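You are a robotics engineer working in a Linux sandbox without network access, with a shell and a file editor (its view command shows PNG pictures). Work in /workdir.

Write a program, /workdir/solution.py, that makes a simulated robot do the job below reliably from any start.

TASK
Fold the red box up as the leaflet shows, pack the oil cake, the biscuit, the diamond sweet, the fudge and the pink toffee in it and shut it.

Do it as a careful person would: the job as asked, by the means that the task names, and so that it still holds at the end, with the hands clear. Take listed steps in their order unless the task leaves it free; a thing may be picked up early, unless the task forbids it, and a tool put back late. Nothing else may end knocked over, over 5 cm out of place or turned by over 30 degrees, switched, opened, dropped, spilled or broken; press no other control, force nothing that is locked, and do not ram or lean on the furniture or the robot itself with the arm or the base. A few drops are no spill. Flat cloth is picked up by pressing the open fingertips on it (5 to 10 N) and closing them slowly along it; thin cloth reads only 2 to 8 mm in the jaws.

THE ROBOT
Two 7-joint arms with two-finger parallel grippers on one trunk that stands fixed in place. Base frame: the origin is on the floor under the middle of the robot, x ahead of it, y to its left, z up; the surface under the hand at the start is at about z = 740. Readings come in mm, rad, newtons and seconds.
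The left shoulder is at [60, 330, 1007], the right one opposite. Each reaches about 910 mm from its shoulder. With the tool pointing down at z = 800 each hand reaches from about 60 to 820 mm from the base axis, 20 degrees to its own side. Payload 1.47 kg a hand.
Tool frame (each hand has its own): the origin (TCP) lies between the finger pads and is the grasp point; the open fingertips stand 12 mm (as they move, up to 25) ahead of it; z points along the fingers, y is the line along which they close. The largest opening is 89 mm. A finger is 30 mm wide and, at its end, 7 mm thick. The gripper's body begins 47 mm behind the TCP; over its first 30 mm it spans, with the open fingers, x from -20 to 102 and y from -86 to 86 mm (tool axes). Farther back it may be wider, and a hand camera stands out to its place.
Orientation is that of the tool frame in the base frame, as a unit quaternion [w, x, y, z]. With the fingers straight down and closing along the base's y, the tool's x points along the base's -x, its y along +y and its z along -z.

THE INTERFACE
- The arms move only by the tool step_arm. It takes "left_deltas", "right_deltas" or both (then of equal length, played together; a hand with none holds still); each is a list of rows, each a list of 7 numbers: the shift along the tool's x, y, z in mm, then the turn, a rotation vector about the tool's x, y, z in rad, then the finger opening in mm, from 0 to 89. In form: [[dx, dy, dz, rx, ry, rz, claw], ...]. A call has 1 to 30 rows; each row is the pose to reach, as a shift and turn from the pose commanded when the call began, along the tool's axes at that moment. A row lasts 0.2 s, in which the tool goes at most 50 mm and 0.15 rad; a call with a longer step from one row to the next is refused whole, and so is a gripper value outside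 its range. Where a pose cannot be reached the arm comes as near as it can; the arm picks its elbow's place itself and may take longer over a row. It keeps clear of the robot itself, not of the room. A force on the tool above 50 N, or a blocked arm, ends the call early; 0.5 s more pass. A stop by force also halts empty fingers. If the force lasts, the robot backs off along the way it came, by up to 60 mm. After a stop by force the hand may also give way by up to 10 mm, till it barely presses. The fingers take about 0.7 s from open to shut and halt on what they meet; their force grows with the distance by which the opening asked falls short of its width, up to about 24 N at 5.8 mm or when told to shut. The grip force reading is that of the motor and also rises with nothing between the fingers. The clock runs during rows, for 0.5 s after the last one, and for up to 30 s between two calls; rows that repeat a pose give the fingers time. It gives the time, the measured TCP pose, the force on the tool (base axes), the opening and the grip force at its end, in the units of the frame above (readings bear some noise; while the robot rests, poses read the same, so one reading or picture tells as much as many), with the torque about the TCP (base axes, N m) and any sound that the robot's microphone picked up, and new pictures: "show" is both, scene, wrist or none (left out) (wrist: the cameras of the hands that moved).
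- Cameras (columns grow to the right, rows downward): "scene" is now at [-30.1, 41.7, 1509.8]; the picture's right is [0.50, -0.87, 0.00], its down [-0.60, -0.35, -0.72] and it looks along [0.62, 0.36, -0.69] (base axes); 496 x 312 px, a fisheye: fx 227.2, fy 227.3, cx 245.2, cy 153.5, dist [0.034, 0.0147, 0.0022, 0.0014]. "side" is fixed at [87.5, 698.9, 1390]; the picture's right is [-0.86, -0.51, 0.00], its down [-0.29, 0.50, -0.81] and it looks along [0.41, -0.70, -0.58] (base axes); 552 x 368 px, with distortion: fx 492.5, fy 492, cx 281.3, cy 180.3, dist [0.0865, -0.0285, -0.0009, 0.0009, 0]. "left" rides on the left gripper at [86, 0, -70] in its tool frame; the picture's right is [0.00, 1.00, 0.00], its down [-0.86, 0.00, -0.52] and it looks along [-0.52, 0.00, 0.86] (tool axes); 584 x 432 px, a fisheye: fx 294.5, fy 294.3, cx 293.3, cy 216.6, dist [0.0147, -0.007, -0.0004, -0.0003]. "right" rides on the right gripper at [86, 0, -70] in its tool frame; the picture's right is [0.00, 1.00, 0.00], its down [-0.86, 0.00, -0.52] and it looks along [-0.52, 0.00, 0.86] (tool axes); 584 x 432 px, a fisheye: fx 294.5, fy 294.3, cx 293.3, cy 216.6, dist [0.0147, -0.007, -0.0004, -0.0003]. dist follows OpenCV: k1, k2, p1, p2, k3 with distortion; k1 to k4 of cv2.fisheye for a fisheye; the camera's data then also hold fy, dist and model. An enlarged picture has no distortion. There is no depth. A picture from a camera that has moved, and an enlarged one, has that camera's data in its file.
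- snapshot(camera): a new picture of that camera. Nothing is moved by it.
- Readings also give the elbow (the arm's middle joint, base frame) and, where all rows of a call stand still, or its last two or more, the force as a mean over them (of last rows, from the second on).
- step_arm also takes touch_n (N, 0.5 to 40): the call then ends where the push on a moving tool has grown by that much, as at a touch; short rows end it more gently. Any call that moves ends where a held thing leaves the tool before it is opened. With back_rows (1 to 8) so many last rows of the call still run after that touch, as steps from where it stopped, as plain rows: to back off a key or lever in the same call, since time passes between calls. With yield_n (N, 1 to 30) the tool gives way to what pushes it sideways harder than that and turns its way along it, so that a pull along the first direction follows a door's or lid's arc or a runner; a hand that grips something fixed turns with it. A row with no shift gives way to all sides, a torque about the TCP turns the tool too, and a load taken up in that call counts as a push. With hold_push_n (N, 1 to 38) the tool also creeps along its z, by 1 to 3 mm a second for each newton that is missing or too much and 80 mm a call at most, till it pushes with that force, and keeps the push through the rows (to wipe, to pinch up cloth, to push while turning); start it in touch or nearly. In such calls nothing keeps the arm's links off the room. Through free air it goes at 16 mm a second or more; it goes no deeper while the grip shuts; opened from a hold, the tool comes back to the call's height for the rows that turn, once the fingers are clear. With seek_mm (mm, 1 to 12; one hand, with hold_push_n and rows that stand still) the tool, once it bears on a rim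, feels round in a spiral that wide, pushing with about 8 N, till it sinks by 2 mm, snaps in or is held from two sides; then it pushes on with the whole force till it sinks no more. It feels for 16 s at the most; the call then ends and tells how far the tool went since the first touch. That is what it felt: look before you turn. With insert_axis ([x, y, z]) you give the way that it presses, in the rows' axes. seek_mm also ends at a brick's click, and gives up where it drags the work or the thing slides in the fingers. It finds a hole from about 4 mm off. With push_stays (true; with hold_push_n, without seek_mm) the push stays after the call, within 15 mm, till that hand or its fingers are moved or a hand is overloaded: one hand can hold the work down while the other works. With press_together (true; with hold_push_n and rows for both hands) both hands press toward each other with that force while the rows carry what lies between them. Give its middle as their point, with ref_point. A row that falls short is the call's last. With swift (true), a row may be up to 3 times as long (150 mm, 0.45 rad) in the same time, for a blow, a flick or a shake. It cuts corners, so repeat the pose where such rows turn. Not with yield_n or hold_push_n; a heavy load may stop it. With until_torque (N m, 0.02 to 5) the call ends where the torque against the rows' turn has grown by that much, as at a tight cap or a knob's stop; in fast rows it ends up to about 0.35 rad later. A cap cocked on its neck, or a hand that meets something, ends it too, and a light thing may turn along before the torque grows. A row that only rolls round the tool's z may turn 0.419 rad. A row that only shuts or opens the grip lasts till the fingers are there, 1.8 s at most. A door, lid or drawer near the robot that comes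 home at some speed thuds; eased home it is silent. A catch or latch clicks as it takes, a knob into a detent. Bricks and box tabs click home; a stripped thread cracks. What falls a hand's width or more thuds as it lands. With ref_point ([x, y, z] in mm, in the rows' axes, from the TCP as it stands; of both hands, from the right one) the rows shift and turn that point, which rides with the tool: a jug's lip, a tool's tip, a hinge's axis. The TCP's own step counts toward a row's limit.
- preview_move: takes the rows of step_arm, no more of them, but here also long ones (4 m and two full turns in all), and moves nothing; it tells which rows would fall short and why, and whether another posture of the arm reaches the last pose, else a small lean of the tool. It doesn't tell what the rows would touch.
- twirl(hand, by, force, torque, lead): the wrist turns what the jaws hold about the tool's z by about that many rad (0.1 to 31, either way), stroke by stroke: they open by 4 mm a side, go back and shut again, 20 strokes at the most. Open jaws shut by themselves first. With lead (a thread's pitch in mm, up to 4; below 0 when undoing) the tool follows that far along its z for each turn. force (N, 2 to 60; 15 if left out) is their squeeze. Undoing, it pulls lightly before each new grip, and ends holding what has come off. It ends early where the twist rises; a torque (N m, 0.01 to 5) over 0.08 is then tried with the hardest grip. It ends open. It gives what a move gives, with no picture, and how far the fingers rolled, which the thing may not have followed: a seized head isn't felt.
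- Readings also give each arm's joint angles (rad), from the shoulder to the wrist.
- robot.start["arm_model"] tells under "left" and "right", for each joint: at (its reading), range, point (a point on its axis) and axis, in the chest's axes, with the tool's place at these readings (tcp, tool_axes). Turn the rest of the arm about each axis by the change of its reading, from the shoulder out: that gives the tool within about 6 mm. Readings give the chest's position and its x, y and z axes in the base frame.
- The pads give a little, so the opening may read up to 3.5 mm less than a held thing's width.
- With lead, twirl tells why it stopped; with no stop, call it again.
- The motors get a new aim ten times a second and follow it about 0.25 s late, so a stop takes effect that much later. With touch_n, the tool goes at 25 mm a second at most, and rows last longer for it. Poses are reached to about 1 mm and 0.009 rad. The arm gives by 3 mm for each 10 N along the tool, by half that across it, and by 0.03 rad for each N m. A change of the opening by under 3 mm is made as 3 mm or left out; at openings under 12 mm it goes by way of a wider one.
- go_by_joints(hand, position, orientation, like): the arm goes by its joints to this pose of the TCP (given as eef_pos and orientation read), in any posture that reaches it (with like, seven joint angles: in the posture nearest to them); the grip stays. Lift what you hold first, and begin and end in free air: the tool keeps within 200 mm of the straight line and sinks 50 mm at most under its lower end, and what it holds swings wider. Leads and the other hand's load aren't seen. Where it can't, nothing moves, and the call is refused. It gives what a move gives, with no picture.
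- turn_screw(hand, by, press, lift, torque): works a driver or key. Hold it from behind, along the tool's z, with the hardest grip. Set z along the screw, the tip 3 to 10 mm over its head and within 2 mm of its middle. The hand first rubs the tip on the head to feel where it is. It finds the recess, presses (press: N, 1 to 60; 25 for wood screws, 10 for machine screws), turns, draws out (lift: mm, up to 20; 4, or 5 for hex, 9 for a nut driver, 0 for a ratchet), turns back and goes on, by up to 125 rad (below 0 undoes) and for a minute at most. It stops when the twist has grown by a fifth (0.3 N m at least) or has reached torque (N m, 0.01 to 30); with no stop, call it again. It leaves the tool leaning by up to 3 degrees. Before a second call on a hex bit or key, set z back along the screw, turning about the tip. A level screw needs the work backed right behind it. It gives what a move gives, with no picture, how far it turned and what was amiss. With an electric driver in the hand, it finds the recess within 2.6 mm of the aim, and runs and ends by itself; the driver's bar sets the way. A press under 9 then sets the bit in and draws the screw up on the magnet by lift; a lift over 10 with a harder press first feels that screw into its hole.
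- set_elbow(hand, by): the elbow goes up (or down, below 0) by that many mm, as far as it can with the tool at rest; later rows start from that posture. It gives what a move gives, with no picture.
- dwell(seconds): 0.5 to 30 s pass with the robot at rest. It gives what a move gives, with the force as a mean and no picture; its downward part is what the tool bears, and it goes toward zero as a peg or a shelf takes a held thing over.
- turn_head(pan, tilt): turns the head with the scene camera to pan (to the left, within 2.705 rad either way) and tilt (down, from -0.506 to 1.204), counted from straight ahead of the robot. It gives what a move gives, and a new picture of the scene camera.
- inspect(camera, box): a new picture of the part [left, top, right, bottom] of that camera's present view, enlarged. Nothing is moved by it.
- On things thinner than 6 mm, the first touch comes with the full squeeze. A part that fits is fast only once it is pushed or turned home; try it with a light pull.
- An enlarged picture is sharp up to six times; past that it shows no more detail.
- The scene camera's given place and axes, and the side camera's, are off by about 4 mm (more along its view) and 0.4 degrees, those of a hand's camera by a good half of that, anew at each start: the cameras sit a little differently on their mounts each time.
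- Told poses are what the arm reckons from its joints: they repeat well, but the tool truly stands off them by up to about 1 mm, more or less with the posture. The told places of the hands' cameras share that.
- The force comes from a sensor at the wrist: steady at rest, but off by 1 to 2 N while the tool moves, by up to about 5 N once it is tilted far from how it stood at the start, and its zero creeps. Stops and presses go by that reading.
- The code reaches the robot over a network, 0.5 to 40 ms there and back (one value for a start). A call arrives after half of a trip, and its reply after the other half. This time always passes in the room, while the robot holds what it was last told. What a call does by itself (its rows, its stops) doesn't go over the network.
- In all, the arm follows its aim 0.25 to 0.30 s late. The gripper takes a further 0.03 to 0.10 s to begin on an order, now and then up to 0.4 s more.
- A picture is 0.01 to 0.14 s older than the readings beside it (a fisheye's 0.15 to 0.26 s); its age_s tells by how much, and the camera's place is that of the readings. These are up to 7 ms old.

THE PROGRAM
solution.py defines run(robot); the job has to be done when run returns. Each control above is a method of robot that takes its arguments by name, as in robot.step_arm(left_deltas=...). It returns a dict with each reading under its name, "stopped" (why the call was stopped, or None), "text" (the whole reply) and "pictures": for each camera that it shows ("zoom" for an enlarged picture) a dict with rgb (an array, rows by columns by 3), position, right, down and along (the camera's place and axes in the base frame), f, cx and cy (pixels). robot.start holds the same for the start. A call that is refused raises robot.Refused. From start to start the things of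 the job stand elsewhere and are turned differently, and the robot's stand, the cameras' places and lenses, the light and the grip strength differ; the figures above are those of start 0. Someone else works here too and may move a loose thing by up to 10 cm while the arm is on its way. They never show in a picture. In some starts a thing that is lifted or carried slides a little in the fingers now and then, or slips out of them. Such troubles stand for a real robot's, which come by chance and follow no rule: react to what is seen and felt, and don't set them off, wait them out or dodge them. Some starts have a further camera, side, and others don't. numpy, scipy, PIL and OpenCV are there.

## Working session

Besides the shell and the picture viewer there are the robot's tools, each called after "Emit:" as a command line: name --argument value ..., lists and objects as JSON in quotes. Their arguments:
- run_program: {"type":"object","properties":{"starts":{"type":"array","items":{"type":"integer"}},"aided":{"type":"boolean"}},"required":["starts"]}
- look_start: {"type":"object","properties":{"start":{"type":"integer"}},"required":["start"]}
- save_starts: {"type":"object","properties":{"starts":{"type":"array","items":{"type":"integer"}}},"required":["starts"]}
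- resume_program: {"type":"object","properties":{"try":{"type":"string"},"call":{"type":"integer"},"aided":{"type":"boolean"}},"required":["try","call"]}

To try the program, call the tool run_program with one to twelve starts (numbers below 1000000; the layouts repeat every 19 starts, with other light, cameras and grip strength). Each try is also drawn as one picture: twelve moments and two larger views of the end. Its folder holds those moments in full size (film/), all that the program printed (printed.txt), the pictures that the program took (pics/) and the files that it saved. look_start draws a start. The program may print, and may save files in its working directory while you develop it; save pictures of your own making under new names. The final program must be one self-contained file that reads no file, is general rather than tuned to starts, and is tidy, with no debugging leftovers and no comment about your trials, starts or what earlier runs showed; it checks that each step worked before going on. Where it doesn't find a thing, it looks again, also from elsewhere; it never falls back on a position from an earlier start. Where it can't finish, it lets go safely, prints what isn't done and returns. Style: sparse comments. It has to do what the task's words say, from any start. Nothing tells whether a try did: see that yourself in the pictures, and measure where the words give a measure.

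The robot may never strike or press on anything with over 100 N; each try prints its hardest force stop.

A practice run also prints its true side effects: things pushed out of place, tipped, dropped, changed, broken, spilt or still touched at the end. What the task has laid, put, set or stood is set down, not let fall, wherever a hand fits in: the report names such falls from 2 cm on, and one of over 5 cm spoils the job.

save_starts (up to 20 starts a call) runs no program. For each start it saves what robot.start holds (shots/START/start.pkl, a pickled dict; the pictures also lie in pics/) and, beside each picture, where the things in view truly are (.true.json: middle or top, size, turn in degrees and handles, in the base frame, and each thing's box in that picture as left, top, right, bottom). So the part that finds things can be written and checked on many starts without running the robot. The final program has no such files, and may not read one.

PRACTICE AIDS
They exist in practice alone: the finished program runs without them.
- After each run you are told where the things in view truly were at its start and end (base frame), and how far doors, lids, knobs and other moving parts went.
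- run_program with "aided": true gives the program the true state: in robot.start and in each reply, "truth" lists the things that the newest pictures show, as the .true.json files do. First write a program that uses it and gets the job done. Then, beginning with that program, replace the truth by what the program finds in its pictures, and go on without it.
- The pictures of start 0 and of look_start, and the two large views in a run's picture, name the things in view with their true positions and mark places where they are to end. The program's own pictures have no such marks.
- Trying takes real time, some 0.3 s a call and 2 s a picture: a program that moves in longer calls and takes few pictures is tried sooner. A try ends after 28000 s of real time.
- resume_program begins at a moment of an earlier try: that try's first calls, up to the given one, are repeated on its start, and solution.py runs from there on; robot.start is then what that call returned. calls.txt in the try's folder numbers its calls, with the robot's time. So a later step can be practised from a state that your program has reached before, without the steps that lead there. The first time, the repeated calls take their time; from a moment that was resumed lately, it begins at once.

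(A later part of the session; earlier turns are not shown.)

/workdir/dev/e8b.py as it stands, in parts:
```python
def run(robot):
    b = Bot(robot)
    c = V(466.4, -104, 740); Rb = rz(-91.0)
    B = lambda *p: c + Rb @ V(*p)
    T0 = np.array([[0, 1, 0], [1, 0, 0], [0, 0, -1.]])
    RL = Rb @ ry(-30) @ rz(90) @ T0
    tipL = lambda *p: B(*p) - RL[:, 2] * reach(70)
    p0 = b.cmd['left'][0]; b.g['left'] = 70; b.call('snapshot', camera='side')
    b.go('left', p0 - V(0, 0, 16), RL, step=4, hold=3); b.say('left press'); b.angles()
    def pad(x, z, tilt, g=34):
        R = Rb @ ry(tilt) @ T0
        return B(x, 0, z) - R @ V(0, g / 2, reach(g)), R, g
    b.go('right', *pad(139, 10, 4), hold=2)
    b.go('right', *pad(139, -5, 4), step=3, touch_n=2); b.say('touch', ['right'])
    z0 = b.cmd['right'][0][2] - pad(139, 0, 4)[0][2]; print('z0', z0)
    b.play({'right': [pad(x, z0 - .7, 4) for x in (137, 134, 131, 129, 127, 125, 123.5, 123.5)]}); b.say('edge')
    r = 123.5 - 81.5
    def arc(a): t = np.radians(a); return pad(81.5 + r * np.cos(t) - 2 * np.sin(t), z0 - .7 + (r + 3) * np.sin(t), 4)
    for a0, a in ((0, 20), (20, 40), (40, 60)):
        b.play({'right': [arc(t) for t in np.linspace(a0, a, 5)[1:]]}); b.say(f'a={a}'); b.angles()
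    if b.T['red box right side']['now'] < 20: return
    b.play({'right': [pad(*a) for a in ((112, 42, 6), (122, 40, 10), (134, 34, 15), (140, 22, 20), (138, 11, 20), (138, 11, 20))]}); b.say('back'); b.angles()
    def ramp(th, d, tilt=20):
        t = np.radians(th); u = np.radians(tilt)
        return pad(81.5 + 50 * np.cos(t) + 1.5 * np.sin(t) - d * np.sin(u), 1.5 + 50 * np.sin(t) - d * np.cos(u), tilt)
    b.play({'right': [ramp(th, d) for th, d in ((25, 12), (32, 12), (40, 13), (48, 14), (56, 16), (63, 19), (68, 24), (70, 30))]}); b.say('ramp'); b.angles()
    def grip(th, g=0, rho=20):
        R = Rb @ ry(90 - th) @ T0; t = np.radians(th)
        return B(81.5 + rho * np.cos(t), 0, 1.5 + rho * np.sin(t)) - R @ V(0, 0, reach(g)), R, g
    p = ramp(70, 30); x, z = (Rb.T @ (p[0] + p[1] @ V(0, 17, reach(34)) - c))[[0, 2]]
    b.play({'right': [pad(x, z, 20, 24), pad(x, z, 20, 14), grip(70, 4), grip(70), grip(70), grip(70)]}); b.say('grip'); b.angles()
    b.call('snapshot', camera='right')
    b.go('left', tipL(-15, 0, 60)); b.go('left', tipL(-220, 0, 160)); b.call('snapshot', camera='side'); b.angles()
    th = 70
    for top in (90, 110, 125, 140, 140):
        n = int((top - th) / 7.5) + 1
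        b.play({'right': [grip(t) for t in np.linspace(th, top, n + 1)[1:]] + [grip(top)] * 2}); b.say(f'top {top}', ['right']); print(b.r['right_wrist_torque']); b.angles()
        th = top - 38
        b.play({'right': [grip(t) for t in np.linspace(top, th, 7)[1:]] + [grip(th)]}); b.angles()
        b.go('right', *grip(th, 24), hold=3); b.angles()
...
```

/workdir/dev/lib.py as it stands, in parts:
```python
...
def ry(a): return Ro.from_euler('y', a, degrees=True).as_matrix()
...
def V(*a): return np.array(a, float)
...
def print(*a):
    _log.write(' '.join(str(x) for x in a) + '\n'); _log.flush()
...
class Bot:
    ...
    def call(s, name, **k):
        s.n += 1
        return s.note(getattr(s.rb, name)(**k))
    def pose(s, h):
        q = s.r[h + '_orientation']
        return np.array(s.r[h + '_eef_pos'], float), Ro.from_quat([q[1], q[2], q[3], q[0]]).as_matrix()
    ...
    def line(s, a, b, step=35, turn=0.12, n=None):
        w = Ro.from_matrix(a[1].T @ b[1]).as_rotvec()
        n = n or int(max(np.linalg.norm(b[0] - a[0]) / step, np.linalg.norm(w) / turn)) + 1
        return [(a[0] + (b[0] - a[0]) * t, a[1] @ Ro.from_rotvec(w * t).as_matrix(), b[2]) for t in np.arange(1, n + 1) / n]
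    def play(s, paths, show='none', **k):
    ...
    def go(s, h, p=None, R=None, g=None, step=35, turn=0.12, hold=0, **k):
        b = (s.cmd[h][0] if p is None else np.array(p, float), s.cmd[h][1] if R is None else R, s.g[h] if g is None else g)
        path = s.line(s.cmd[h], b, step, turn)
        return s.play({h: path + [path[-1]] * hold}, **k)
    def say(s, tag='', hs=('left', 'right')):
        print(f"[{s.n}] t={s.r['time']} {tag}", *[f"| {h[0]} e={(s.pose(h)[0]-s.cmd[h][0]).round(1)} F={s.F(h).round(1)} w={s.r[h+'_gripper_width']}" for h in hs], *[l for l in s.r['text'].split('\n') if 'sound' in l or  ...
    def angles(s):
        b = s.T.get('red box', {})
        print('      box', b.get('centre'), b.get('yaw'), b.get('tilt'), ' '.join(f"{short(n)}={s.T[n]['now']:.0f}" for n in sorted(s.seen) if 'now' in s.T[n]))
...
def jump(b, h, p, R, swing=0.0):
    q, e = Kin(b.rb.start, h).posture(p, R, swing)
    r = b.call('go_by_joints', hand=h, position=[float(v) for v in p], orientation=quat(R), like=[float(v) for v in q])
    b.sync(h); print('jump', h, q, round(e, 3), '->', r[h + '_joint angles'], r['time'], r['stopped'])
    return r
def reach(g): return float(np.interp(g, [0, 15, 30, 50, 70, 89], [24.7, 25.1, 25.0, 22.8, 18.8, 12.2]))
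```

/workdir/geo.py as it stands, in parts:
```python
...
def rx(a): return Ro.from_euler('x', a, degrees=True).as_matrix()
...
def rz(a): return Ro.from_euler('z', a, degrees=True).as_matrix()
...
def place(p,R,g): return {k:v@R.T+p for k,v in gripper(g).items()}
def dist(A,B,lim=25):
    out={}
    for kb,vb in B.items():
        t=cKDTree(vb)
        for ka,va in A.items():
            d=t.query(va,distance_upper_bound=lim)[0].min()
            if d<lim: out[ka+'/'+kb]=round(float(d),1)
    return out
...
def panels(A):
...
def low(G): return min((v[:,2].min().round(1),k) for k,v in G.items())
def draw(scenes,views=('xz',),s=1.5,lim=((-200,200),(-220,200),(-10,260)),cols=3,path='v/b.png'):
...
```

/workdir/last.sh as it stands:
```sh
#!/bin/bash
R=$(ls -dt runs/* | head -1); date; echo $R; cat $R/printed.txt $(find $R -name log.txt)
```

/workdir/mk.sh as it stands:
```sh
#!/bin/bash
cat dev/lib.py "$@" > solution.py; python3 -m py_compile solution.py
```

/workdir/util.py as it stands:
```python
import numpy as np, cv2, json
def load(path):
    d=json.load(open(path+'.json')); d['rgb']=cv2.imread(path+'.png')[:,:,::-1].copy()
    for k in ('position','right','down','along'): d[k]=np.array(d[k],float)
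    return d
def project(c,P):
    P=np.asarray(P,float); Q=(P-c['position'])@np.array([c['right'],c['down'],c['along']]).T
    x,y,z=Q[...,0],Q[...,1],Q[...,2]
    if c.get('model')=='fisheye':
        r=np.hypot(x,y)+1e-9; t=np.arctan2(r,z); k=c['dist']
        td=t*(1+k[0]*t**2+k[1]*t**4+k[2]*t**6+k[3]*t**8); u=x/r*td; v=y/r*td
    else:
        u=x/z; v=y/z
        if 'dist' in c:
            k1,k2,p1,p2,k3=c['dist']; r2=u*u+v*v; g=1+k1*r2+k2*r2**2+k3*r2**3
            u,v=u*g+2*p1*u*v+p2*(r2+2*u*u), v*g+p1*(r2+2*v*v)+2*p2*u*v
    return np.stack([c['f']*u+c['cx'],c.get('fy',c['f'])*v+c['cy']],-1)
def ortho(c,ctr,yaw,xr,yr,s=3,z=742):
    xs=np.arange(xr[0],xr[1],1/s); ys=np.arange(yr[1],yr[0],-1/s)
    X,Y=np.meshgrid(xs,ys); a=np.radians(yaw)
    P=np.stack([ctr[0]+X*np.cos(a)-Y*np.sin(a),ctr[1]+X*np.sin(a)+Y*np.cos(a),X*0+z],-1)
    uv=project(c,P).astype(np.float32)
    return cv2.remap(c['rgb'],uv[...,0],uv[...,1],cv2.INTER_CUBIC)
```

```bash
cd /workdir && python3 - <<'EOF'
s=open('dev/e8b.py').read()
s=s.replace("    b.go('left', p0 - V(0, 0, 16), RL, step=4, hold=3); b.say('left press'); b.angles()\n","")
a=s.index("    b.play({'right': [pad(x, z0 - .7, 4) for x in (137"); e=s.index("    def grip(")
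s=s[:a]+"""    r = 123.5 - 81.5
    def arc(a): t = np.radians(a); return pad(81.5 + r * np.cos(t) - 2 * np.sin(t), z0 - 1 + (r + 3) * np.sin(t), 4)
    press = lambda *ds: [(p0 - V(0, 0, d), RL, 70) for d in ds]
    W = [pad(x, z0 - 1, 4) for x in (139, 137, 135, 133, 130, 127, 125, 123.5, 123.5)] + [arc(t) for t in np.linspace(0, 60, 13)[1:]] + [pad(*a) for a in ((112, 42, 6), (122, 40, 10), (134, 34, 15), (140, 22, 20), (138, 11, 20))]
    b.play({'right': W, 'left': press(5, 10, 14, *[16] * 20, 10, 4, 2)}); b.say('lift'); b.angles()
    if b.T['red box right side']['now'] < 15: return
    def ramp(th, d, tilt=20):
        t = np.radians(th); u = np.radians(tilt)
        return pad(81.5 + 50 * np.cos(t) + 1.5 * np.sin(t) - d * np.sin(u), 1.5 + 50 * np.sin(t) - d * np.cos(u), tilt)
    p = ramp(70, 30); x, z = (Rb.T @ (p[0] + p[1] @ V(0, 17, reach(34)) - c))[[0, 2]]
    def grip(th, g=0, rho=20):
        R = Rb @ ry(90 - th) @ T0; t = np.radians(th)
        return B(81.5 + rho * np.cos(t), 0, 1.5 + rho * np.sin(t)) - R @ V(0, 0, reach(g)), R, g
    W = [pad(138, 11, 20)] * 2 + [ramp(th, d) for th, d in ((25, 12), (32, 12), (40, 13), (48, 14), (56, 16), (63, 19), (68, 24), (70, 30))] + [pad(x, z, 20, 24), pad(x, z, 20, 14), grip(70, 4), grip(70), grip(70), grip(70), grip(70)]
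    b.play({'right': W, 'left': press(7, 12, *[14] * 12, 8, 2, -3)}); b.say('grip'); b.angles()
"""+s[s.index("    b.call('snapshot', camera='right')"):]
open('dev/e8b.py','w').write(s)
EOF
./mk.sh dev/e8b.py
```

```text
(no output)
```

Emit:
resume_program --try "012_start1" --call 5 --aided true

```text
start 1: the program ran to its end; ended at 86 s after 33 calls; force stops 0; side effects: none; picture: runs/015_start1/film.png
truly, at the start (base frame, mm): red box middle [466.0, -104.0, 741.0], turned -91.0 degrees; oil cake middle [642.0, 264.0, 762.0], turned 102.0 degrees; red box inside top [468.0, -104.0, 743.0], turned -91.0 degrees; biscuit middle [617.0, 185.0, 756.0], turned 102.0 degrees; diamond sweet middle [562.0, 247.0, 756.0], turned 110.0 degrees; fudge middle [536.0, 168.0, 758.0], turned -174.0 degrees; pink toffee middle [482.0, 230.0, 757.0], turned 95.0 degrees; red box back wall middle [573.0, -106.0, 741.0], turned to -0.0 degrees (shut 90.0, open 0.0); red box left back ear middle [574.0, 1.0, 741.0], turned to 0.0 degrees (shut 90.0, open 0.0); red box left side middle [468.0, 3.0, 741.0], turned to -0.0 degrees (shut 90.0, open 0.0); cotton wick middle [445.0, 352.0, 757.0], turned 90.0 degrees; cotton wick middle [395.0, 352.0, 757.0], turned 90.0 degrees; cotton wick middle [495.0, 352.0, 757.0], turned 90.0 degrees; red box right back ear middle [570.0, -212.0, 741.0], turned to 0.0 degrees (shut 90.0, open 0.0); red box right side middle [464.0, -210.0, 741.0], turned to -0.0 degrees (shut 90.0, open 0.0); red box lid middle [674.0, -108.0, 741.0], turned to 0.0 degrees (shut 90.0, open 0.0)
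truly, at the end (base frame, mm): red box middle [462.0, -97.0, 741.0], turned -92.0 degrees; oil cake middle [642.0, 264.0, 762.0], turned 102.0 degrees; red box inside top [464.0, -97.0, 743.0], turned -92.0 degrees; biscuit middle [617.0, 185.0, 756.0], turned 102.0 degrees; diamond sweet middle [562.0, 247.0, 756.0], turned 110.0 degrees; fudge middle [536.0, 168.0, 758.0], turned -174.0 degrees; pink toffee middle [482.0, 230.0, 757.0], turned 95.0 degrees; red box right side middle [459.0, -185.0, 766.0], turned to 75.5 degrees (shut 90.0, open 0.0); red box right back ear middle [566.0, -188.0, 766.0], turned to -0.9 degrees (shut 90.0, open 0.0); red box right front ear middle [352.0, -182.0, 766.0], turned to -1.0 degrees (shut 90.0, open 0.0); red box back wall middle [569.0, -100.0, 742.0], turned to 0.0 degrees (shut 90.0, open 0.0); red box front wall middle [355.0, -94.0, 741.0], turned to -0.0 degrees (shut 90.0, open 0.0); red box wall top middle [327.0, -93.0, 741.0], turned to 0.0 degrees (shut 90.0, open 0.0); red box left side middle [465.0, 10.0, 742.0], turned to 0.4 degrees (shut 90.0, open 0.0); leaf-lined board middle [569.0, 212.0, 744.0], turned 102.0 degrees; red box inner wall middle [299.0, -92.0, 742.0], turned to -0.0 degrees (shut 90.0, open 0.0)
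truly, parts that move: red box back wall turns from 90 (shut) to 0 (open) degrees: -0 at the start, -0 to 0.1 on the way, 0 at the end; red box left back ear turns from 90 (shut) to 0 (open) degrees: 0 at the start, 0 to 0.1 on the way, 0.1 at the end; red box left side turns from 90 (shut) to 0 (open) degrees: -0 at the start, -0 to 0.4 on the way, 0.4 at the end; red box right back ear turns from 90 (shut) to 0 (open) degrees: 0 at the start, -4.6 to 0 on the way, -0.9 at the end; red box right side turns from 90 (shut) to 0 (open) degrees: -0 at the start, -0 to 138.9 on the way, 75.5 at the end; red box lid turns from 90 (shut) to 0 (open) degrees: 0 at the start, 0 to 0 on the way, 0 at the end; red box right front ear turns from 90 (shut) to 0 (open) degrees: -0 at the start, -4.6 to -0 on the way, -1 at the end; red box front wall turns from 90 (shut) to 0 (open) degrees: -0 at the start, -0 to 0.1 on the way, -0 at the end
```

```bash
cd /workdir && ./last.sh
```

```text
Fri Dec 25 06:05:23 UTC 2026
runs/015_start1
[3] t=15.2 touch | r e=[-0.1  0.4 -0. ] F=[0.1 0.2 0.5] w=33.5
z0 1.0139668722063107
[4] t=21.0 lift | l e=[-0.5 -0.7  1.8] F=[-1.2 -0.2  4.2] w=69.8 | r e=[ 0.2 -0.2 -0.7] F=[ 0.3  0.3 -0.4] w=33.5
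      box [466.0, -104.0, 741.0] -91.0 0 BW=0 FW=0 LBE=0 LFE=0 LS=0 RBE=0 RFE=0 RS=23 WT=-0
[5] t=30.1 grip | l e=[-1.3 -1.3 -0.1] F=[-0.3  0.   0.2] w=69.8 | r e=[0.9 0.7 1.5] F=[ 0.4 -1.1  2.7] w=3.2
      box [467.0, -103.0, 741.0] -91.0 0 BW=0 FW=0 LBE=0 LFE=0 LS=0 RBE=0 RFE=0 RS=69 WT=-0
      box [466.0, -102.0, 741.0] -91.0 0 BW=0 FW=0 IW=-0 LS=0 RBE=0 RFE=0 RLW=0 RS=68 WT=-0
[10] t=35.5 top 90 | r e=[0.5 0.9 1.2] F=[-0.1  0.3  2.7] w=4.0
[0.12, -0.03, 0.01]
      box [466.0, -102.0, 741.0] -91.0 0 BW=0 FW=0 IW=-0 LS=0 RBE=0 RFE=0 RLW=0 RS=87 WT=-0
      box [465.0, -103.0, 741.0] -91.0 0 BW=0 FW=0 IW=-0 LS=0 RBE=0 RFE=0 RLW=0 RS=51 WT=-0
      box [465.0, -103.0, 741.0] -91.0 0 BW=0 FW=0 IW=-0 LS=0 RBE=0 RFE=0 RLW=0 RS=43 WT=-0
[14] t=43.5 top 110 | r e=[0.7 1.4 1.7] F=[-0.7  0.   4.6] w=2.9
[0.03, -0.25, -0.02]
      box [465.0, -104.0, 741.0] -91.0 0 BW=0 FW=0 IW=-0 LBE=0 LS=0 RBE=0 RFE=0 RS=110 WT=-0
      box [465.0, -104.0, 741.0] -91.0 0 BW=0 FW=0 IW=-0 LS=0 RBE=0 RFE=0 RLW=0 RS=72 WT=-0
      box [465.0, -101.0, 742.0] -91.0 0 BW=-0 FW=0 IW=-0 LS=0 RBE=0 RFE=0 RLW=0 RS=56 WT=-0
[18] t=51.8 top 125 | r e=[0.6 0.6 2.5] F=[-0.5 -0.   5.6] w=2.9
[-0.03, 0.05, -0.02]
      box [465.0, -105.0, 741.0] -91.0 0 BW=0 FW=0 IW=-0 LBE=0 LS=0 RBE=0 RFE=0 RS=125 WT=-0
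      box [464.0, -103.0, 741.0] -91.0 0 BW=0 FW=0 IW=-0 LS=0 RBE=0 RFE=0 RLW=0 RS=87 WT=-0
      box [465.0, -98.0, 741.0] -91.0 0 BW=-0 FW=0 IW=-0 LS=0 RBE=0 RFE=0 RLW=0 RS=67 WT=-0
[22] t=60.0 top 140 | r e=[0.5 0.6 1.5] F=[-0.5 -0.2  5.8] w=3.2
[0.11, -0.04, -0.1]
      box [464.0, -104.0, 741.0] -92.0 0 BW=0 FW=-0 IW=-0 LBE=0 LS=0 RBE=-5 RFE=-5 RS=139 WT=0
      box [464.0, -104.0, 741.0] -91.0 0 BW=0 FW=0 IW=-0 LBE=0 LS=0 RBE=-1 RFE=-1 RS=102 WT=0
      box [464.0, -94.0, 741.0] -92.0 0 BW=0 FW=0 IW=-0 LS=0 RBE=-1 RFE=-1 RLW=0 RS=78 WT=0
[26] t=67.6 top 140 | r e=[0.3 0.5 0.6] F=[ 0.2 -0.3  2.6] w=3.2
[0.19, 0.08, 0.0]
      box [463.0, -103.0, 741.0] -91.0 0 BW=0 FW=0 IW=0 LBE=0 LS=0 RBE=-5 RFE=-5 RS=139 WT=0
      box [462.0, -104.0, 742.0] -91.0 0 BW=0 FW=0 IW=0 LBE=0 LS=0 RBE=-1 RFE=-1 RS=102 WT=0
      box [463.0, -97.0, 741.0] -92.0 0 BW=-0 FW=0 IW=-0 LS=0 RBE=-1 RFE=-1 RLW=0 RS=82 WT=0
      box [462.0, -97.0, 741.0] -92.0 0 BW=0 FW=-0 IW=-0 LS=0 RBE=-1 RFE=-1 RS=76 WT=0
```

```bash
cd /workdir && cat > /tmp/m.py <<'EOF'
import sys,json; sys.path.insert(0,'/workdir')
from util import *
ims=[]
for n in range(19):
    T={}
    for cam in ('side','scene','left','right'):
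        for t in json.load(open(f'shots/{n}/pics/000_{cam}.true.json'))['things']: T[t['name']]=t
    out=None
    for cam in ('side','scene'):
        c=load(f'shots/{n}/pics/000_{cam}')
        o=ortho(c,(0,0),-90,(-450,750),(100,950),s=0.32,z=740)
        out=o if out is None else out
        if cam=='scene': o2=o
    im=np.ascontiguousarray(out[:,:,::-1])
    P=lambda x,y:(int((450-y)*.32),int((950-x)*.32))
    for y in range(-600,401,200): cv2.line(im,P(100,y),P(950,y),(255,255,0) if y else (0,255,255),1)
    for x in range(200,901,200): cv2.line(im,P(x,-750),P(x,450),(255,255,0),1)
    b=T['red box']; bd=T.get('leaf-lined board',{})
    cv2.putText(im,str(n),(3,20),0,.7,(0,255,0),2); ims.append(im)
    print(n,b['centre'][:2],b['yaw']%360,'board',bd.get('centre'),bd.get('yaw'),[ (k,T[k]['centre']) for k in T if 'cloth' in k or 'leaflet' in k or 'towel' in k])
ims.append(ims[0]*0)
cv2.imwrite('v/a.png',np.vstack([np.hstack(ims[i:i+4]) for i in range(0,20,4)]))
EOF
python3 /tmp/m.py
```

```text
0 [463.0, -102.0] 172.0 board None None []
1 [466.0, -104.0] 269.0 board None None []
2 [536.0, -229.0] 194.0 board None None []
3 [387.0, -168.0] 224.0 board None None []
4 [525.0, -219.0] 162.0 board None None []
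5 [357.0, -36.0] 191.0 board None None []
6 [463.0, -124.0] 208.0 board None None []
7 [514.0, -292.0] 173.0 board None None []
8 [477.0, -192.0] 236.0 board None None []
9 [417.0, -115.0] 250.0 board [532.0, 106.0, 744.0] -101.0 []
10 [451.0, -76.0] 236.0 board None None []
11 [430.0, -10.0] 246.0 board [468.0, 256.0, 744.0] 103.0 []
12 [376.0, -167.0] 260.0 board None None []
13 [402.0, -33.0] 262.0 board None None []
14 [522.0, -128.0] 170.0 board None None []
15 [509.0, -204.0] 167.0 board [525.0, 119.0, 744.0] -73.0 []
16 [577.0, -217.0] 195.0 board [593.0, 136.0, 744.0] 80.0 []
17 [381.0, -150.0] 277.0 board [446.0, 99.0, 744.0] -72.0 []
18 [385.0, -151.0] 245.0 board [485.0, 144.0, 744.0] -112.0 []
```

View /workdir/v/a.png

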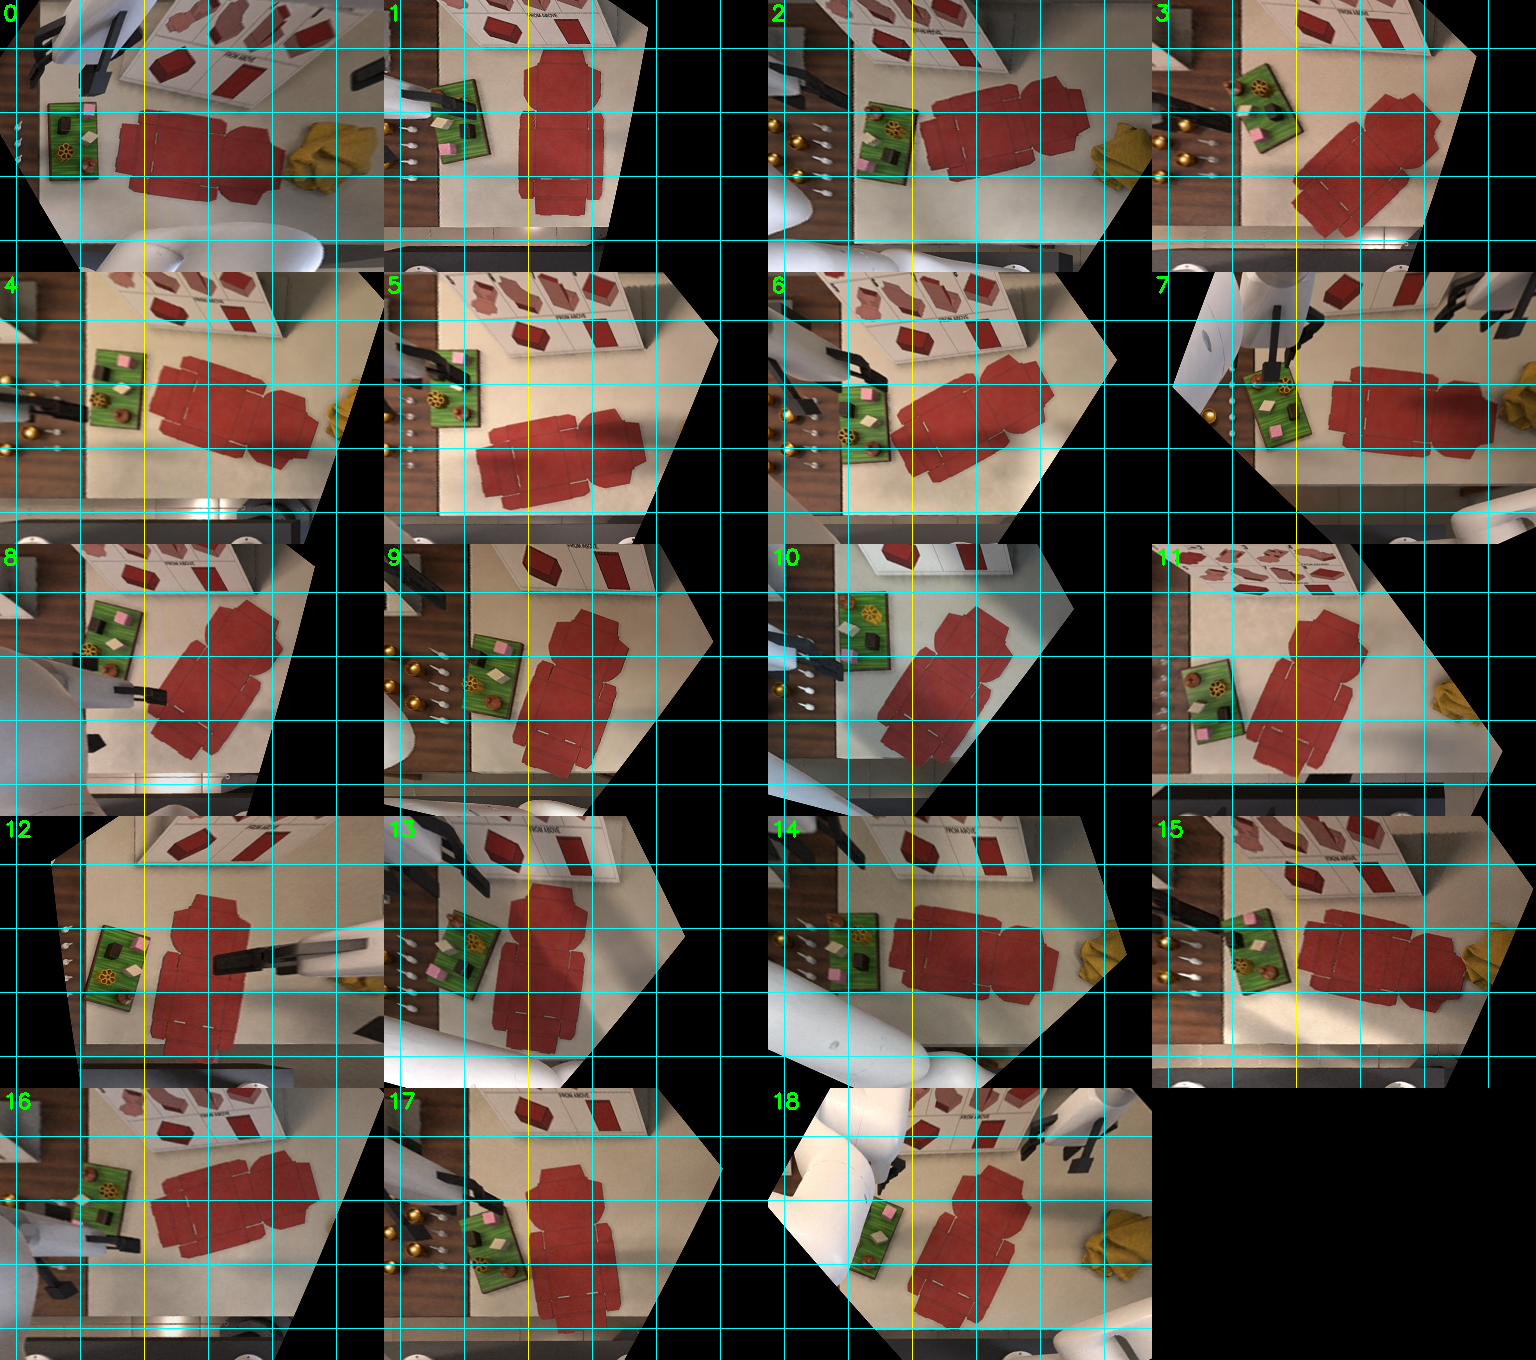

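```bash
cd /workdir && cat > dev/moves.py <<'EOF'
T0 = np.array([[0, 1, 0], [1, 0, 0], [0, 0, -1.]])
FLIP = rz(180)
def finger(x, z, tilt, g, u=0., y=0.):
    """Pose that puts the fingertips' point u (along the closing line) at (x, y, z); the tool leans toward +x."""
    R = ry(tilt) @ T0
    return V(x, y, z) - R @ V(0, u, reach(g)), R, g
def turned(path, az, flip=False, at=(0, 0, 0)):
    Q = rz(az)
    return [(Q @ p + at, Q @ R @ FLIP if flip else Q @ R, g) for p, R, g in path]
def holder(e, x, y, z, g, lean=25):
    R = rz(90 - 90 * e) @ rx(-lean) @ T0
    return V(x, y, z + 3) - R @ V(15, 0, reach(g)), R, g
def polar(hx, rho, th, off=0., hz=1.5):
    t = np.radians(th)
    return hx + rho * np.cos(t) + off * np.sin(t), hz + rho * np.sin(t) - off * np.cos(t)
def lift_path(hx, w, bite, top, n, grow=0.):
    e = hx + w; pad = lambda x, z, t=4: finger(x, z, t, 34, 17)
    P = [pad(e + 7, 3), pad(e + 6, 0), pad(e + 4, 0), pad(e + 1, 0), pad(e - bite * .3, 0), pad(e - bite * .7, 0), pad(e - bite, 0), pad(e - bite, 0)]
    for a in np.linspace(0, top, n + 1)[1:]:
        t = np.radians(a); r = w - bite - grow * a / top
        P.append(pad(hx + r * np.cos(t) - 2 * np.sin(t), (r + 3) * np.sin(t)))
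    return P + [pad(*polar(hx, w - 3, top - 8)), pad(*polar(hx, w + 8, top - 22)), pad(*polar(hx, w + 16, top - 36), 10)]
def crease_path(hx, rho, peak, y=0., tilt=30):
    A = [(18, 14), (30, 14), (45, 13), (60, 11.5), (75, 8), (90, 4), (105, 0), (120, -2), (135, -4), (150, -6), (180, -9)]
    off = lambda a: np.interp(a, *zip(*A))
    P = [finger(hx + rho + 36, 12, tilt, 0, y=y), finger(hx + rho + 20, 7, tilt, 0, y=y), finger(hx + rho + 10, 7, tilt, 0, y=y)]
    P += [finger(*polar(hx, rho, a, off(a)), tilt, 0, y=y) for a in np.r_[np.linspace(40, peak - 8, 11), peak - 3, peak, peak, peak]]
    return P
def ear_path(gap, z=28):
    g = 56; P = []
    at = lambda x, y, h=z, g=g: finger(81.5 + x, h, 0, g, -g / 2, 78 + y)
    P += [at(19, 44, 62), at(19, 44, 40), at(19, 44)]
    for a in np.arange(10, 136, 12.5):
        s, c = np.sin(np.radians(a)), np.cos(np.radians(a))
        k = np.interp(a, [0, 70, 100], [13, 13, 0]); r = np.interp(a, [0, 70, 100], [32, 48, 42])
        P.append(at(-r * s + 1.5 * c + k, r * c + 1.5 * s + 15))
    P += [at(-27, -21, z, 42), at(-22, -24.5, z, 30)] + [at(1.5 - gap, -27, z, gap)] * 4
    return P + [at(-30, -20, z, 44), at(-36, -14, z + 14, 56), at(-36, -14, 66, 56)]
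def roll_path():
    P = [finger(205, 14, 25, 0), finger(190, 8, 25, 0), finger(178, 9, 25, 0)]
    P += [finger(*polar(81.5, 88, a, o), 25, 0) for a, o in ((22, 14), (36, 13), (50, 12), (64, 10), (78, 8), (90, 5), (100, 2))]
    I = lambda x, z, t, g: finger(x, z, t, g, -g / 2)
    P += [I(60, 82, 25, 25), I(51, 74, 25, 50), I(44, 64, 22, 68), I(40, 54, 20, 68), I(38, 47, 16, 60), I(38, 42, 12, 48), I(40, 34, 9, 42), I(45, 26, 6, 36), I(52, 20, 3, 29), I(61, 16, 0, 21), I(68, 14, 0, 13)]
    return P + [finger(78.1, 14, 0, 0)] * 4
EOF
cat > /tmp/t.py <<'EOF'
import sys; sys.path.insert(0,'/workdir')
from geo import *
exec(open('/workdir/dev/moves.py').read())
def check(name,W,H,As,every=1):
    Hp=place(*H); best={}
    for i,w in enumerate(W):
        Wp=place(*w)
        for k,d in dist(Wp,Hp,22).items():
            if d<best.get(k,(99,))[0]: best[k]=(d,i)
    print(name,'hands',best,'low',min(low(place(*w)) for w in W))
    for A in As: print('   holder/panels',{k:v for k,v in dist(Hp,panels(A),12).items() if not k.startswith('f') or 'base' not in k})
H=holder(-1,-18,0,0,0)
print(H[1])
check('lift',lift_path(81.5,50,8,70,14),H,[dict(RS=a,LS=90) for a in (90,130,160)])
check('crease',crease_path(81.5,36,160,15),H,[])
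H=holder(-1,0,-10,0,44)
check('ear',ear_path(20),H,[dict(RS=90,LS=90)])
H2=holder(1,0,15,0,44)
check('fear',turned(ear_path(20),180),H2,[dict(RS=90,LS=90,RBE=90,LBE=90)])
check('roll',turned(roll_path(),-90),H2,[])
A=dict(RS=90,LS=90,RBE=90,LBE=90,RFE=90,LFE=90)
R=turned(roll_path(),-90)
draw([[panels(dict(A,**a)),place(*R[i]),place(*H2)] for i,a in ((2,dict(FW=15)),(8,dict(FW=85,WT=15,IW=15)),(11,dict(FW=90,WT=25,IW=25)),(13,dict(FW=85,WT=45,IW=45)),(17,dict(FW=90,WT=68,IW=68)),(22,dict(FW=90,WT=90,IW=90)))],('yz',),1.2,((-200,200),(-260,160),(-10,230)))
EOF
python3 /tmp/t.py
```

```text
[[-1.10990693e-16 -1.00000000e+00  5.17558102e-17]
 [-9.06307787e-01  1.22464680e-16  4.22618262e-01]
 [-4.22618262e-01  0.00000000e+00 -9.06307787e-01]]
lift hands {'k-/k-': (11.9, 6), 'k-/body': (0.2, 20), 'body/body': (0.2, 21), 'body/k-': (11.9, 21), 'f-/k-': (14.8, 21), 'f-/body': (16.1, 21)} low (np.float64(-0.5), 'f+')
   holder/panels {}
   holder/panels {}
   holder/panels {}
crease hands {'k-/body': (2.8, 15), 'body/body': (3.8, 15), 'body/k-': (11.4, 15), 'k-/k-': (16.8, 15)} low (np.float64(3.5), 'f+')
ear hands {'body/body': (11.6, 16)} low (np.float64(28.0), 'f+')
   holder/panels {}
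fear hands {'body/body': (15.6, 16)} low (np.float64(28.0), 'f+')
   holder/panels {}
roll hands {'k-/body': (2.1, 15), 'body/body': (15.0, 19)} low (np.float64(5.0), 'f+')
```

View /workdir/v/b.png

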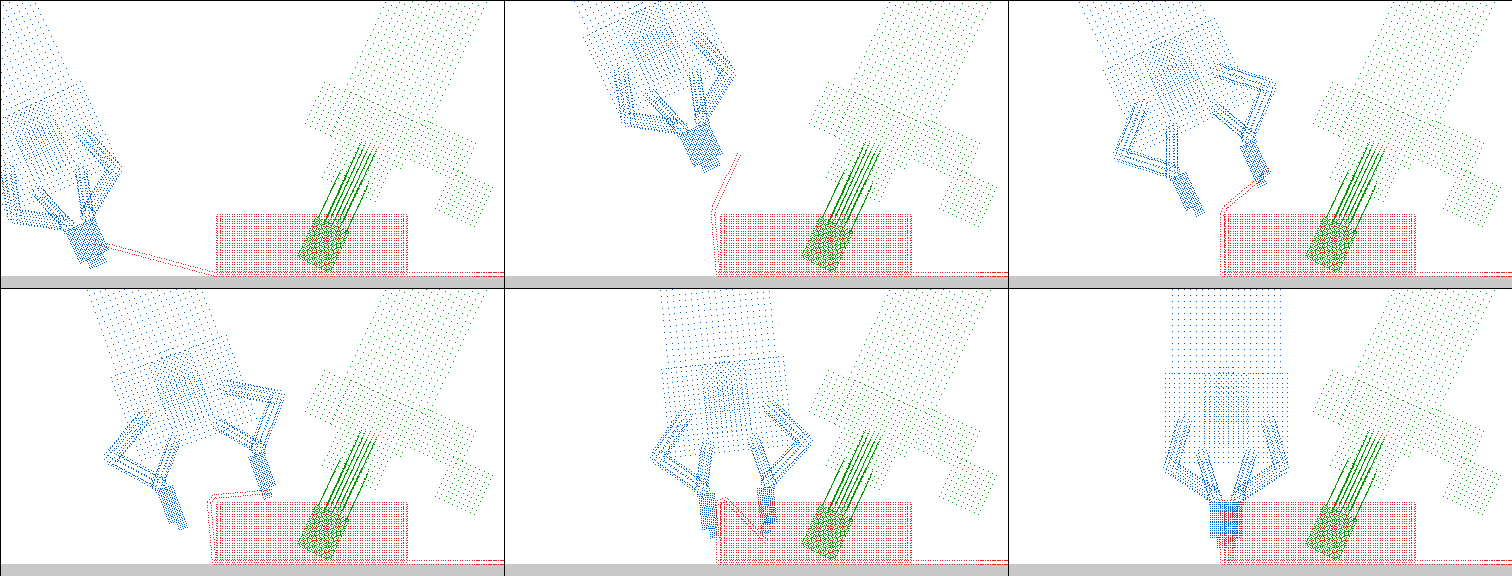

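```bash
cd /workdir && python3 - <<'EOF'
s=open('dev/moves.py').read()
s=s.replace("P.append(pad(hx + r * np.cos(t) - 2 * np.sin(t), (r + 3) * np.sin(t)))","P.append(pad(hx + r * np.cos(t) - 2 * np.sin(t), (r + 3) * np.sin(t), np.interp(a, [15, 70], [4, 22])))")
s=s.replace("pad(*polar(hx, w - 3, top - 8)), pad(*polar(hx, w + 8, top - 22)), pad(*polar(hx, w + 16, top - 36), 10)]","pad(*polar(hx, w - 3, top - 8), 22), pad(*polar(hx, w + 8, top - 22), 24), pad(*polar(hx, w + 20, top - 38), 27)]")
s=s.replace("P += [finger(*polar(hx, rho, a, off(a)), tilt, 0, y=y)","P += [finger(*polar(hx, rho, a, off(a)), np.interp(a, [60, 140], [tilt, 42]), 0, y=y)")
s=s.replace("finger(hx + rho + 36, 12, tilt, 0, y=y)","finger(hx + rho + 36, 16, tilt, 0, y=y)")
open('dev/moves.py','w').write(s)
s=open('/tmp/t.py').read()
s=s.replace("holder(-1,0,-10,0,44)","holder(-1,0,-25,0,60)").replace("holder(1,0,15,0,44)","holder(1,0,35,0,60)")
open('/tmp/t.py','w').write(s)
EOF
python3 /tmp/t.py
cat > dev/job.py <<'EOF'
class Job(Bot):
    def locate(s):
        s.call('snapshot', camera='side')
        t = s.T['red box']; s.c = V(*t['centre'][:2], 740); s.Rb = rz(t['yaw']); s.angles()
    def W(s, path): return [(s.c + s.Rb @ p, s.Rb @ R, g) for p, R, g in path]
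    def dense(s, paths):
        out = {h: [] for h in paths}; n = max(len(p) for p in paths.values()); last = dict(s.cmd)
        for i in range(n):
            nxt = {h: p[min(i, len(p) - 1)] for h, p in paths.items()}
            m = max(len(s.line(last[h], nxt[h], 45, .14)) for h in paths)
            for h in paths: out[h] += s.line(last[h], nxt[h], n=m); last[h] = nxt[h]
        return out
    def do(s, tag='', **paths):
        P = s.dense({h: s.W(p) for h, p in paths.items()})
        r = s.play(P)
        if tag: s.say(f"{tag} ({max(len(p) for p in P.values())})"); s.angles()
        return r
    def local(s, h, u=0):
        p, R = s.pose(h); return (s.Rb.T @ (p + R @ V(0, u, reach(s.g[h])) - s.c)).round(1)
    def jumpto(s, h, pose):
        p, R, g = s.W([pose])[0]; jump(s, h, p, R)
def up(pose, dz): return (pose[0] + V(0, 0, dz),) + pose[1:]
def pressing(H, n, d=14, tail=2):
    return [up(H, -d * .4), up(H, -d * .8)] + [up(H, -d)] * (n - 2 - tail) + [up(H, -d * .5), up(H, -1)][-tail:] * (tail > 0)
def drag(b, c, yaw):
    h = 'right'; P = finger(0, 3, 0, 89, y=55)
    b.jumpto(h, up(P, 150)); b.do(right=[up(P, 8), up(P, 8)])
    p, R, g = b.W([up(P, -7)])[0]; path = b.line(b.cmd[h], (p, R, g), 5)
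    b.c, b.Rb = V(*c, 740), rz(yaw)
    path += b.line((p, R), b.W([up(P, -7)])[0], 15, .1); path += [path[-1]] + b.W([up(P, 5), up(P, 40)])
    b.play({h: path}); b.locate()
def side(b, sx, peak=160):
    H = holder(-1, -18 * sx, 0, 0, 0); T = lambda P: turned(P, 90 - 90 * sx, sx < 0)
    L = T(lift_path(81.5, 50, 8, 70, 14)); C = T(crease_path(81.5, 36, peak, 15 * sx))
    b.do(left=[up(H, 60), up(H, 4)], right=[up(L[0], 90), up(L[0], 10)])
    b.do('lift', right=L, left=pressing(H, len(L)))
    b.do('crease', right=C, left=pressing(H, len(C), tail=0)); print(b.local('right'))
    b.do('off', right=T([finger(*polar(81.5, 40, a, 12), 35, 0, y=15 * sx) for a in (140, 115, 90, 75)] + [finger(125, 90, 20, 0)]), left=[up(H, 3), up(H, 30)])
def ear(b, sx, e, H, gap=20):
    w, h = ('right', 'left') if e > 0 else ('left', 'right')
    M = np.diag([sx, e, 1.]); P = [(M @ p, rz(90 - 90 * e) @ R, g) for p, R, g in ear_path(gap)]
    b.do(**{w: [up(P[0], 25), P[0]], h: [up(H, 4)]})
    b.do('ear', **{w: P[1:-3], h: pressing(H, len(P) - 4, tail=0)})
    b.do('off', **{w: P[-3:] + [up(P[-1], 20)], h: [up(H, 0), up(H, 4)]})
EOF
cat > dev/e10.py <<'EOF'
def run(robot):
    b = Job(robot); b.locate()
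    drag(b, (400, -125), 180)
    b.do(right=[finger(131, 120, 0, 34)])
    b.jumpto('left', up(holder(-1, 0, 0, 0, 0), 130))
    for sx in (1, -1):
        side(b, sx)
        b.do(right=[finger(125 * sx, 120, 0, 0)], left=[up(holder(-1, 0, -120, 0, 0), 80)])
        b.locate()
        if sx > 0: b.do(right=[finger(-125, 120, 0, 0)])
EOF
./mk.sh dev/moves.py dev/job.py dev/e10.py
```

```text
[[-1.10990693e-16 -1.00000000e+00  5.17558102e-17]
 [-9.06307787e-01  1.22464680e-16  4.22618262e-01]
 [-4.22618262e-01  0.00000000e+00 -9.06307787e-01]]
lift hands {'k-/k-': (11.9, 6), 'k-/body': (10.0, 10), 'f-/k-': (19.6, 21), 'f-/body': (21.3, 21)} low (np.float64(-0.5), 'f+')
   holder/panels {}
   holder/panels {}
   holder/panels {}
crease hands {'k-/body': (17.3, 15), 'body/body': (21.7, 15)} low (np.float64(2.6), 'f+')
ear hands {} low (np.float64(28.0), 'f+')
   holder/panels {}
fear hands {} low (np.float64(28.0), 'f+')
   holder/panels {'body/RBE': 11.0, 'body/LBE': 11.0}
roll hands {'k-/body': (18.4, 15)} low (np.float64(5.0), 'f+')
```

Emit:
run_program --starts '[0]' --aided true

```text
start 0: the program crashed; ended at 12 s after 7 calls; force stops 0; side effects: none; picture: runs/016_start0/film.png
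truly, at the start (base frame, mm): red box middle [463.0, -102.0, 741.0], turned 172.0 degrees; oil cake middle [423.0, 190.0, 762.0], turned -88.0 degrees; red box inside top [462.0, -103.0, 743.0], turned 172.0 degrees; biscuit middle [462.0, 263.0, 756.0], turned -88.0 degrees; diamond sweet middle [505.0, 193.0, 756.0], turned -80.0 degrees; fudge middle [544.0, 266.0, 758.0], turned -4.0 degrees; pink toffee middle [587.0, 196.0, 757.0], turned -95.0 degrees; cotton wick middle [495.0, 402.0, 757.0], turned 90.0 degrees; oil cup middle [496.0, 474.0, 751.0], turned 90.0 degrees; cotton wick middle [445.0, 402.0, 757.0], turned 90.0 degrees; cotton wick middle [545.0, 402.0, 757.0], turned 90.0 degrees; cotton wick middle [395.0, 402.0, 757.0], turned 90.0 degrees; oil cup middle [392.0, 474.0, 751.0], turned 90.0 degrees; oil cup middle [444.0, 550.0, 751.0], turned 90.0 degrees; cotton wick middle [345.0, 402.0, 757.0], turned 90.0 degrees; oil cup middle [548.0, 550.0, 751.0], turned 90.0 degrees
truly, at the end (base frame, mm): red box middle [424.0, -118.0, 742.0], turned 175.0 degrees; oil cake middle [423.0, 190.0, 762.0], turned -88.0 degrees; red box inside top [423.0, -120.0, 743.0], turned 175.0 degrees; biscuit middle [462.0, 263.0, 756.0], turned -88.0 degrees; diamond sweet middle [505.0, 193.0, 756.0], turned -80.0 degrees; fudge middle [544.0, 266.0, 758.0], turned -4.0 degrees; pink toffee middle [587.0, 196.0, 757.0], turned -95.0 degrees; red box right side middle [317.0, -109.0, 742.0], turned to 0.3 degrees (shut 90.0, open 0.0); red box right front ear middle [327.0, -2.0, 742.0], turned to -0.0 degrees (shut 90.0, open 0.0); red box right back ear middle [308.0, -215.0, 742.0], turned to 0.2 degrees (shut 90.0, open 0.0); red box front wall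 middle [433.0, -12.0, 742.0], turned to -0.0 degrees (shut 90.0, open 0.0); red box back wall middle [414.0, -225.0, 742.0], turned to 0.0 degrees (shut 90.0, open 0.0); red box wall top middle [435.0, 16.0, 741.0], turned to 0.0 degrees (shut 90.0, open 0.0); cotton wick middle [495.0, 402.0, 757.0], turned 90.0 degrees; oil cup middle [496.0, 474.0, 751.0], turned 90.0 degrees; cotton wick middle [445.0, 402.0, 757.0], turned 90.0 degrees
truly, parts that move: red box back wall turns from 90 (shut) to 0 (open) degrees: -0 at the start, -0 to -0 on the way, 0 at the end; red box left back ear turns from 90 (shut) to 0 (open) degrees: 0 at the start, 0 to 0.1 on the way, 0.1 at the end; red box right back ear turns from 90 (shut) to 0 (open) degrees: 0 at the start, 0 to 0.2 on the way, 0.2 at the end; red box left side turns from 90 (shut) to 0 (open) degrees: -0 at the start, -0 to 0.3 on the way, 0.3 at the end; red box right side turns from 90 (shut) to 0 (open) degrees: -0 at the start, -0 to 0.3 on the way, 0.3 at the end; red box lid turns from 90 (shut) to 0 (open) degrees: 0 at the start, 0 to 0 on the way, -0 at the end; red box front wall turns from 90 (shut) to 0 (open) degrees: -0 at the start, -0 to -0 on the way, -0 at the end; red box right lid wing turns from 90 (shut) to 0 (open) degrees: 0 at the start, 0 to 0.1 on the way, 0.1 at the end
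Traceback (most recent call last):
  File "solution.py", line 229, in run
    b.jumpto('left', up(holder(-1, 0, 0, 0, 0), 130))
    ~~~~~~~~^^^^^^^^^^^^^^^^^^^^^^^^^^^^^^^^^^^^^^^^^
  File "solution.py", line 201, in jumpto
    p, R, g = s.W([pose])[0]; jump(s, h, p, R)
                              ~~~~^^^^^^^^^^^^
  File "solution.py", line 133, in jump
    r = b.call('go_by_joints', hand=h, position=[float(v) for v in p], orientation=quat(R), like=[float(v) for v in q])
  File "solution.py", line 26, in call
    return s.note(getattr(s.rb, name)(**k))
                  ~~~~~~~~~~~~~~~~~~~^^^^^
Refused: it found no way there; nothing moved
```

```bash
cd /workdir && ./last.sh
```

```text
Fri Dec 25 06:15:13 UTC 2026
runs/016_start0
Traceback (most recent call last):
  File "solution.py", line 229, in run
    b.jumpto('left', up(holder(-1, 0, 0, 0, 0), 130))
    ~~~~~~~~^^^^^^^^^^^^^^^^^^^^^^^^^^^^^^^^^^^^^^^^^
  File "solution.py", line 201, in jumpto
    p, R, g = s.W([pose])[0]; jump(s, h, p, R)
                              ~~~~^^^^^^^^^^^^
  File "solution.py", line 133, in jump
    r = b.call('go_by_joints', hand=h, position=[float(v) for v in p], orientation=quat(R), like=[float(v) for v in q])
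  File "solution.py", line 26, in call
    return s.note(getattr(s.rb, name)(**k))
                  ~~~~~~~~~~~~~~~~~~~^^^^^
Refused: it found no way there; nothing moved
      box [463.0, -102.0, 741.0] 172.0 0 
jump right [ 0.41 -0.05  0.    2.28  0.    0.91  2.12] 0.0 -> [0.679, -0.049, -0.265, 2.281, -0.016, 0.908, 2.133] 5.8 None
      box [424.0, -118.0, 742.0] 175.0 0 BW=0 FW=-0 LBE=0 LLW=0 LS=0 L=-0 RBE=0 RLW=0 RS=0
```

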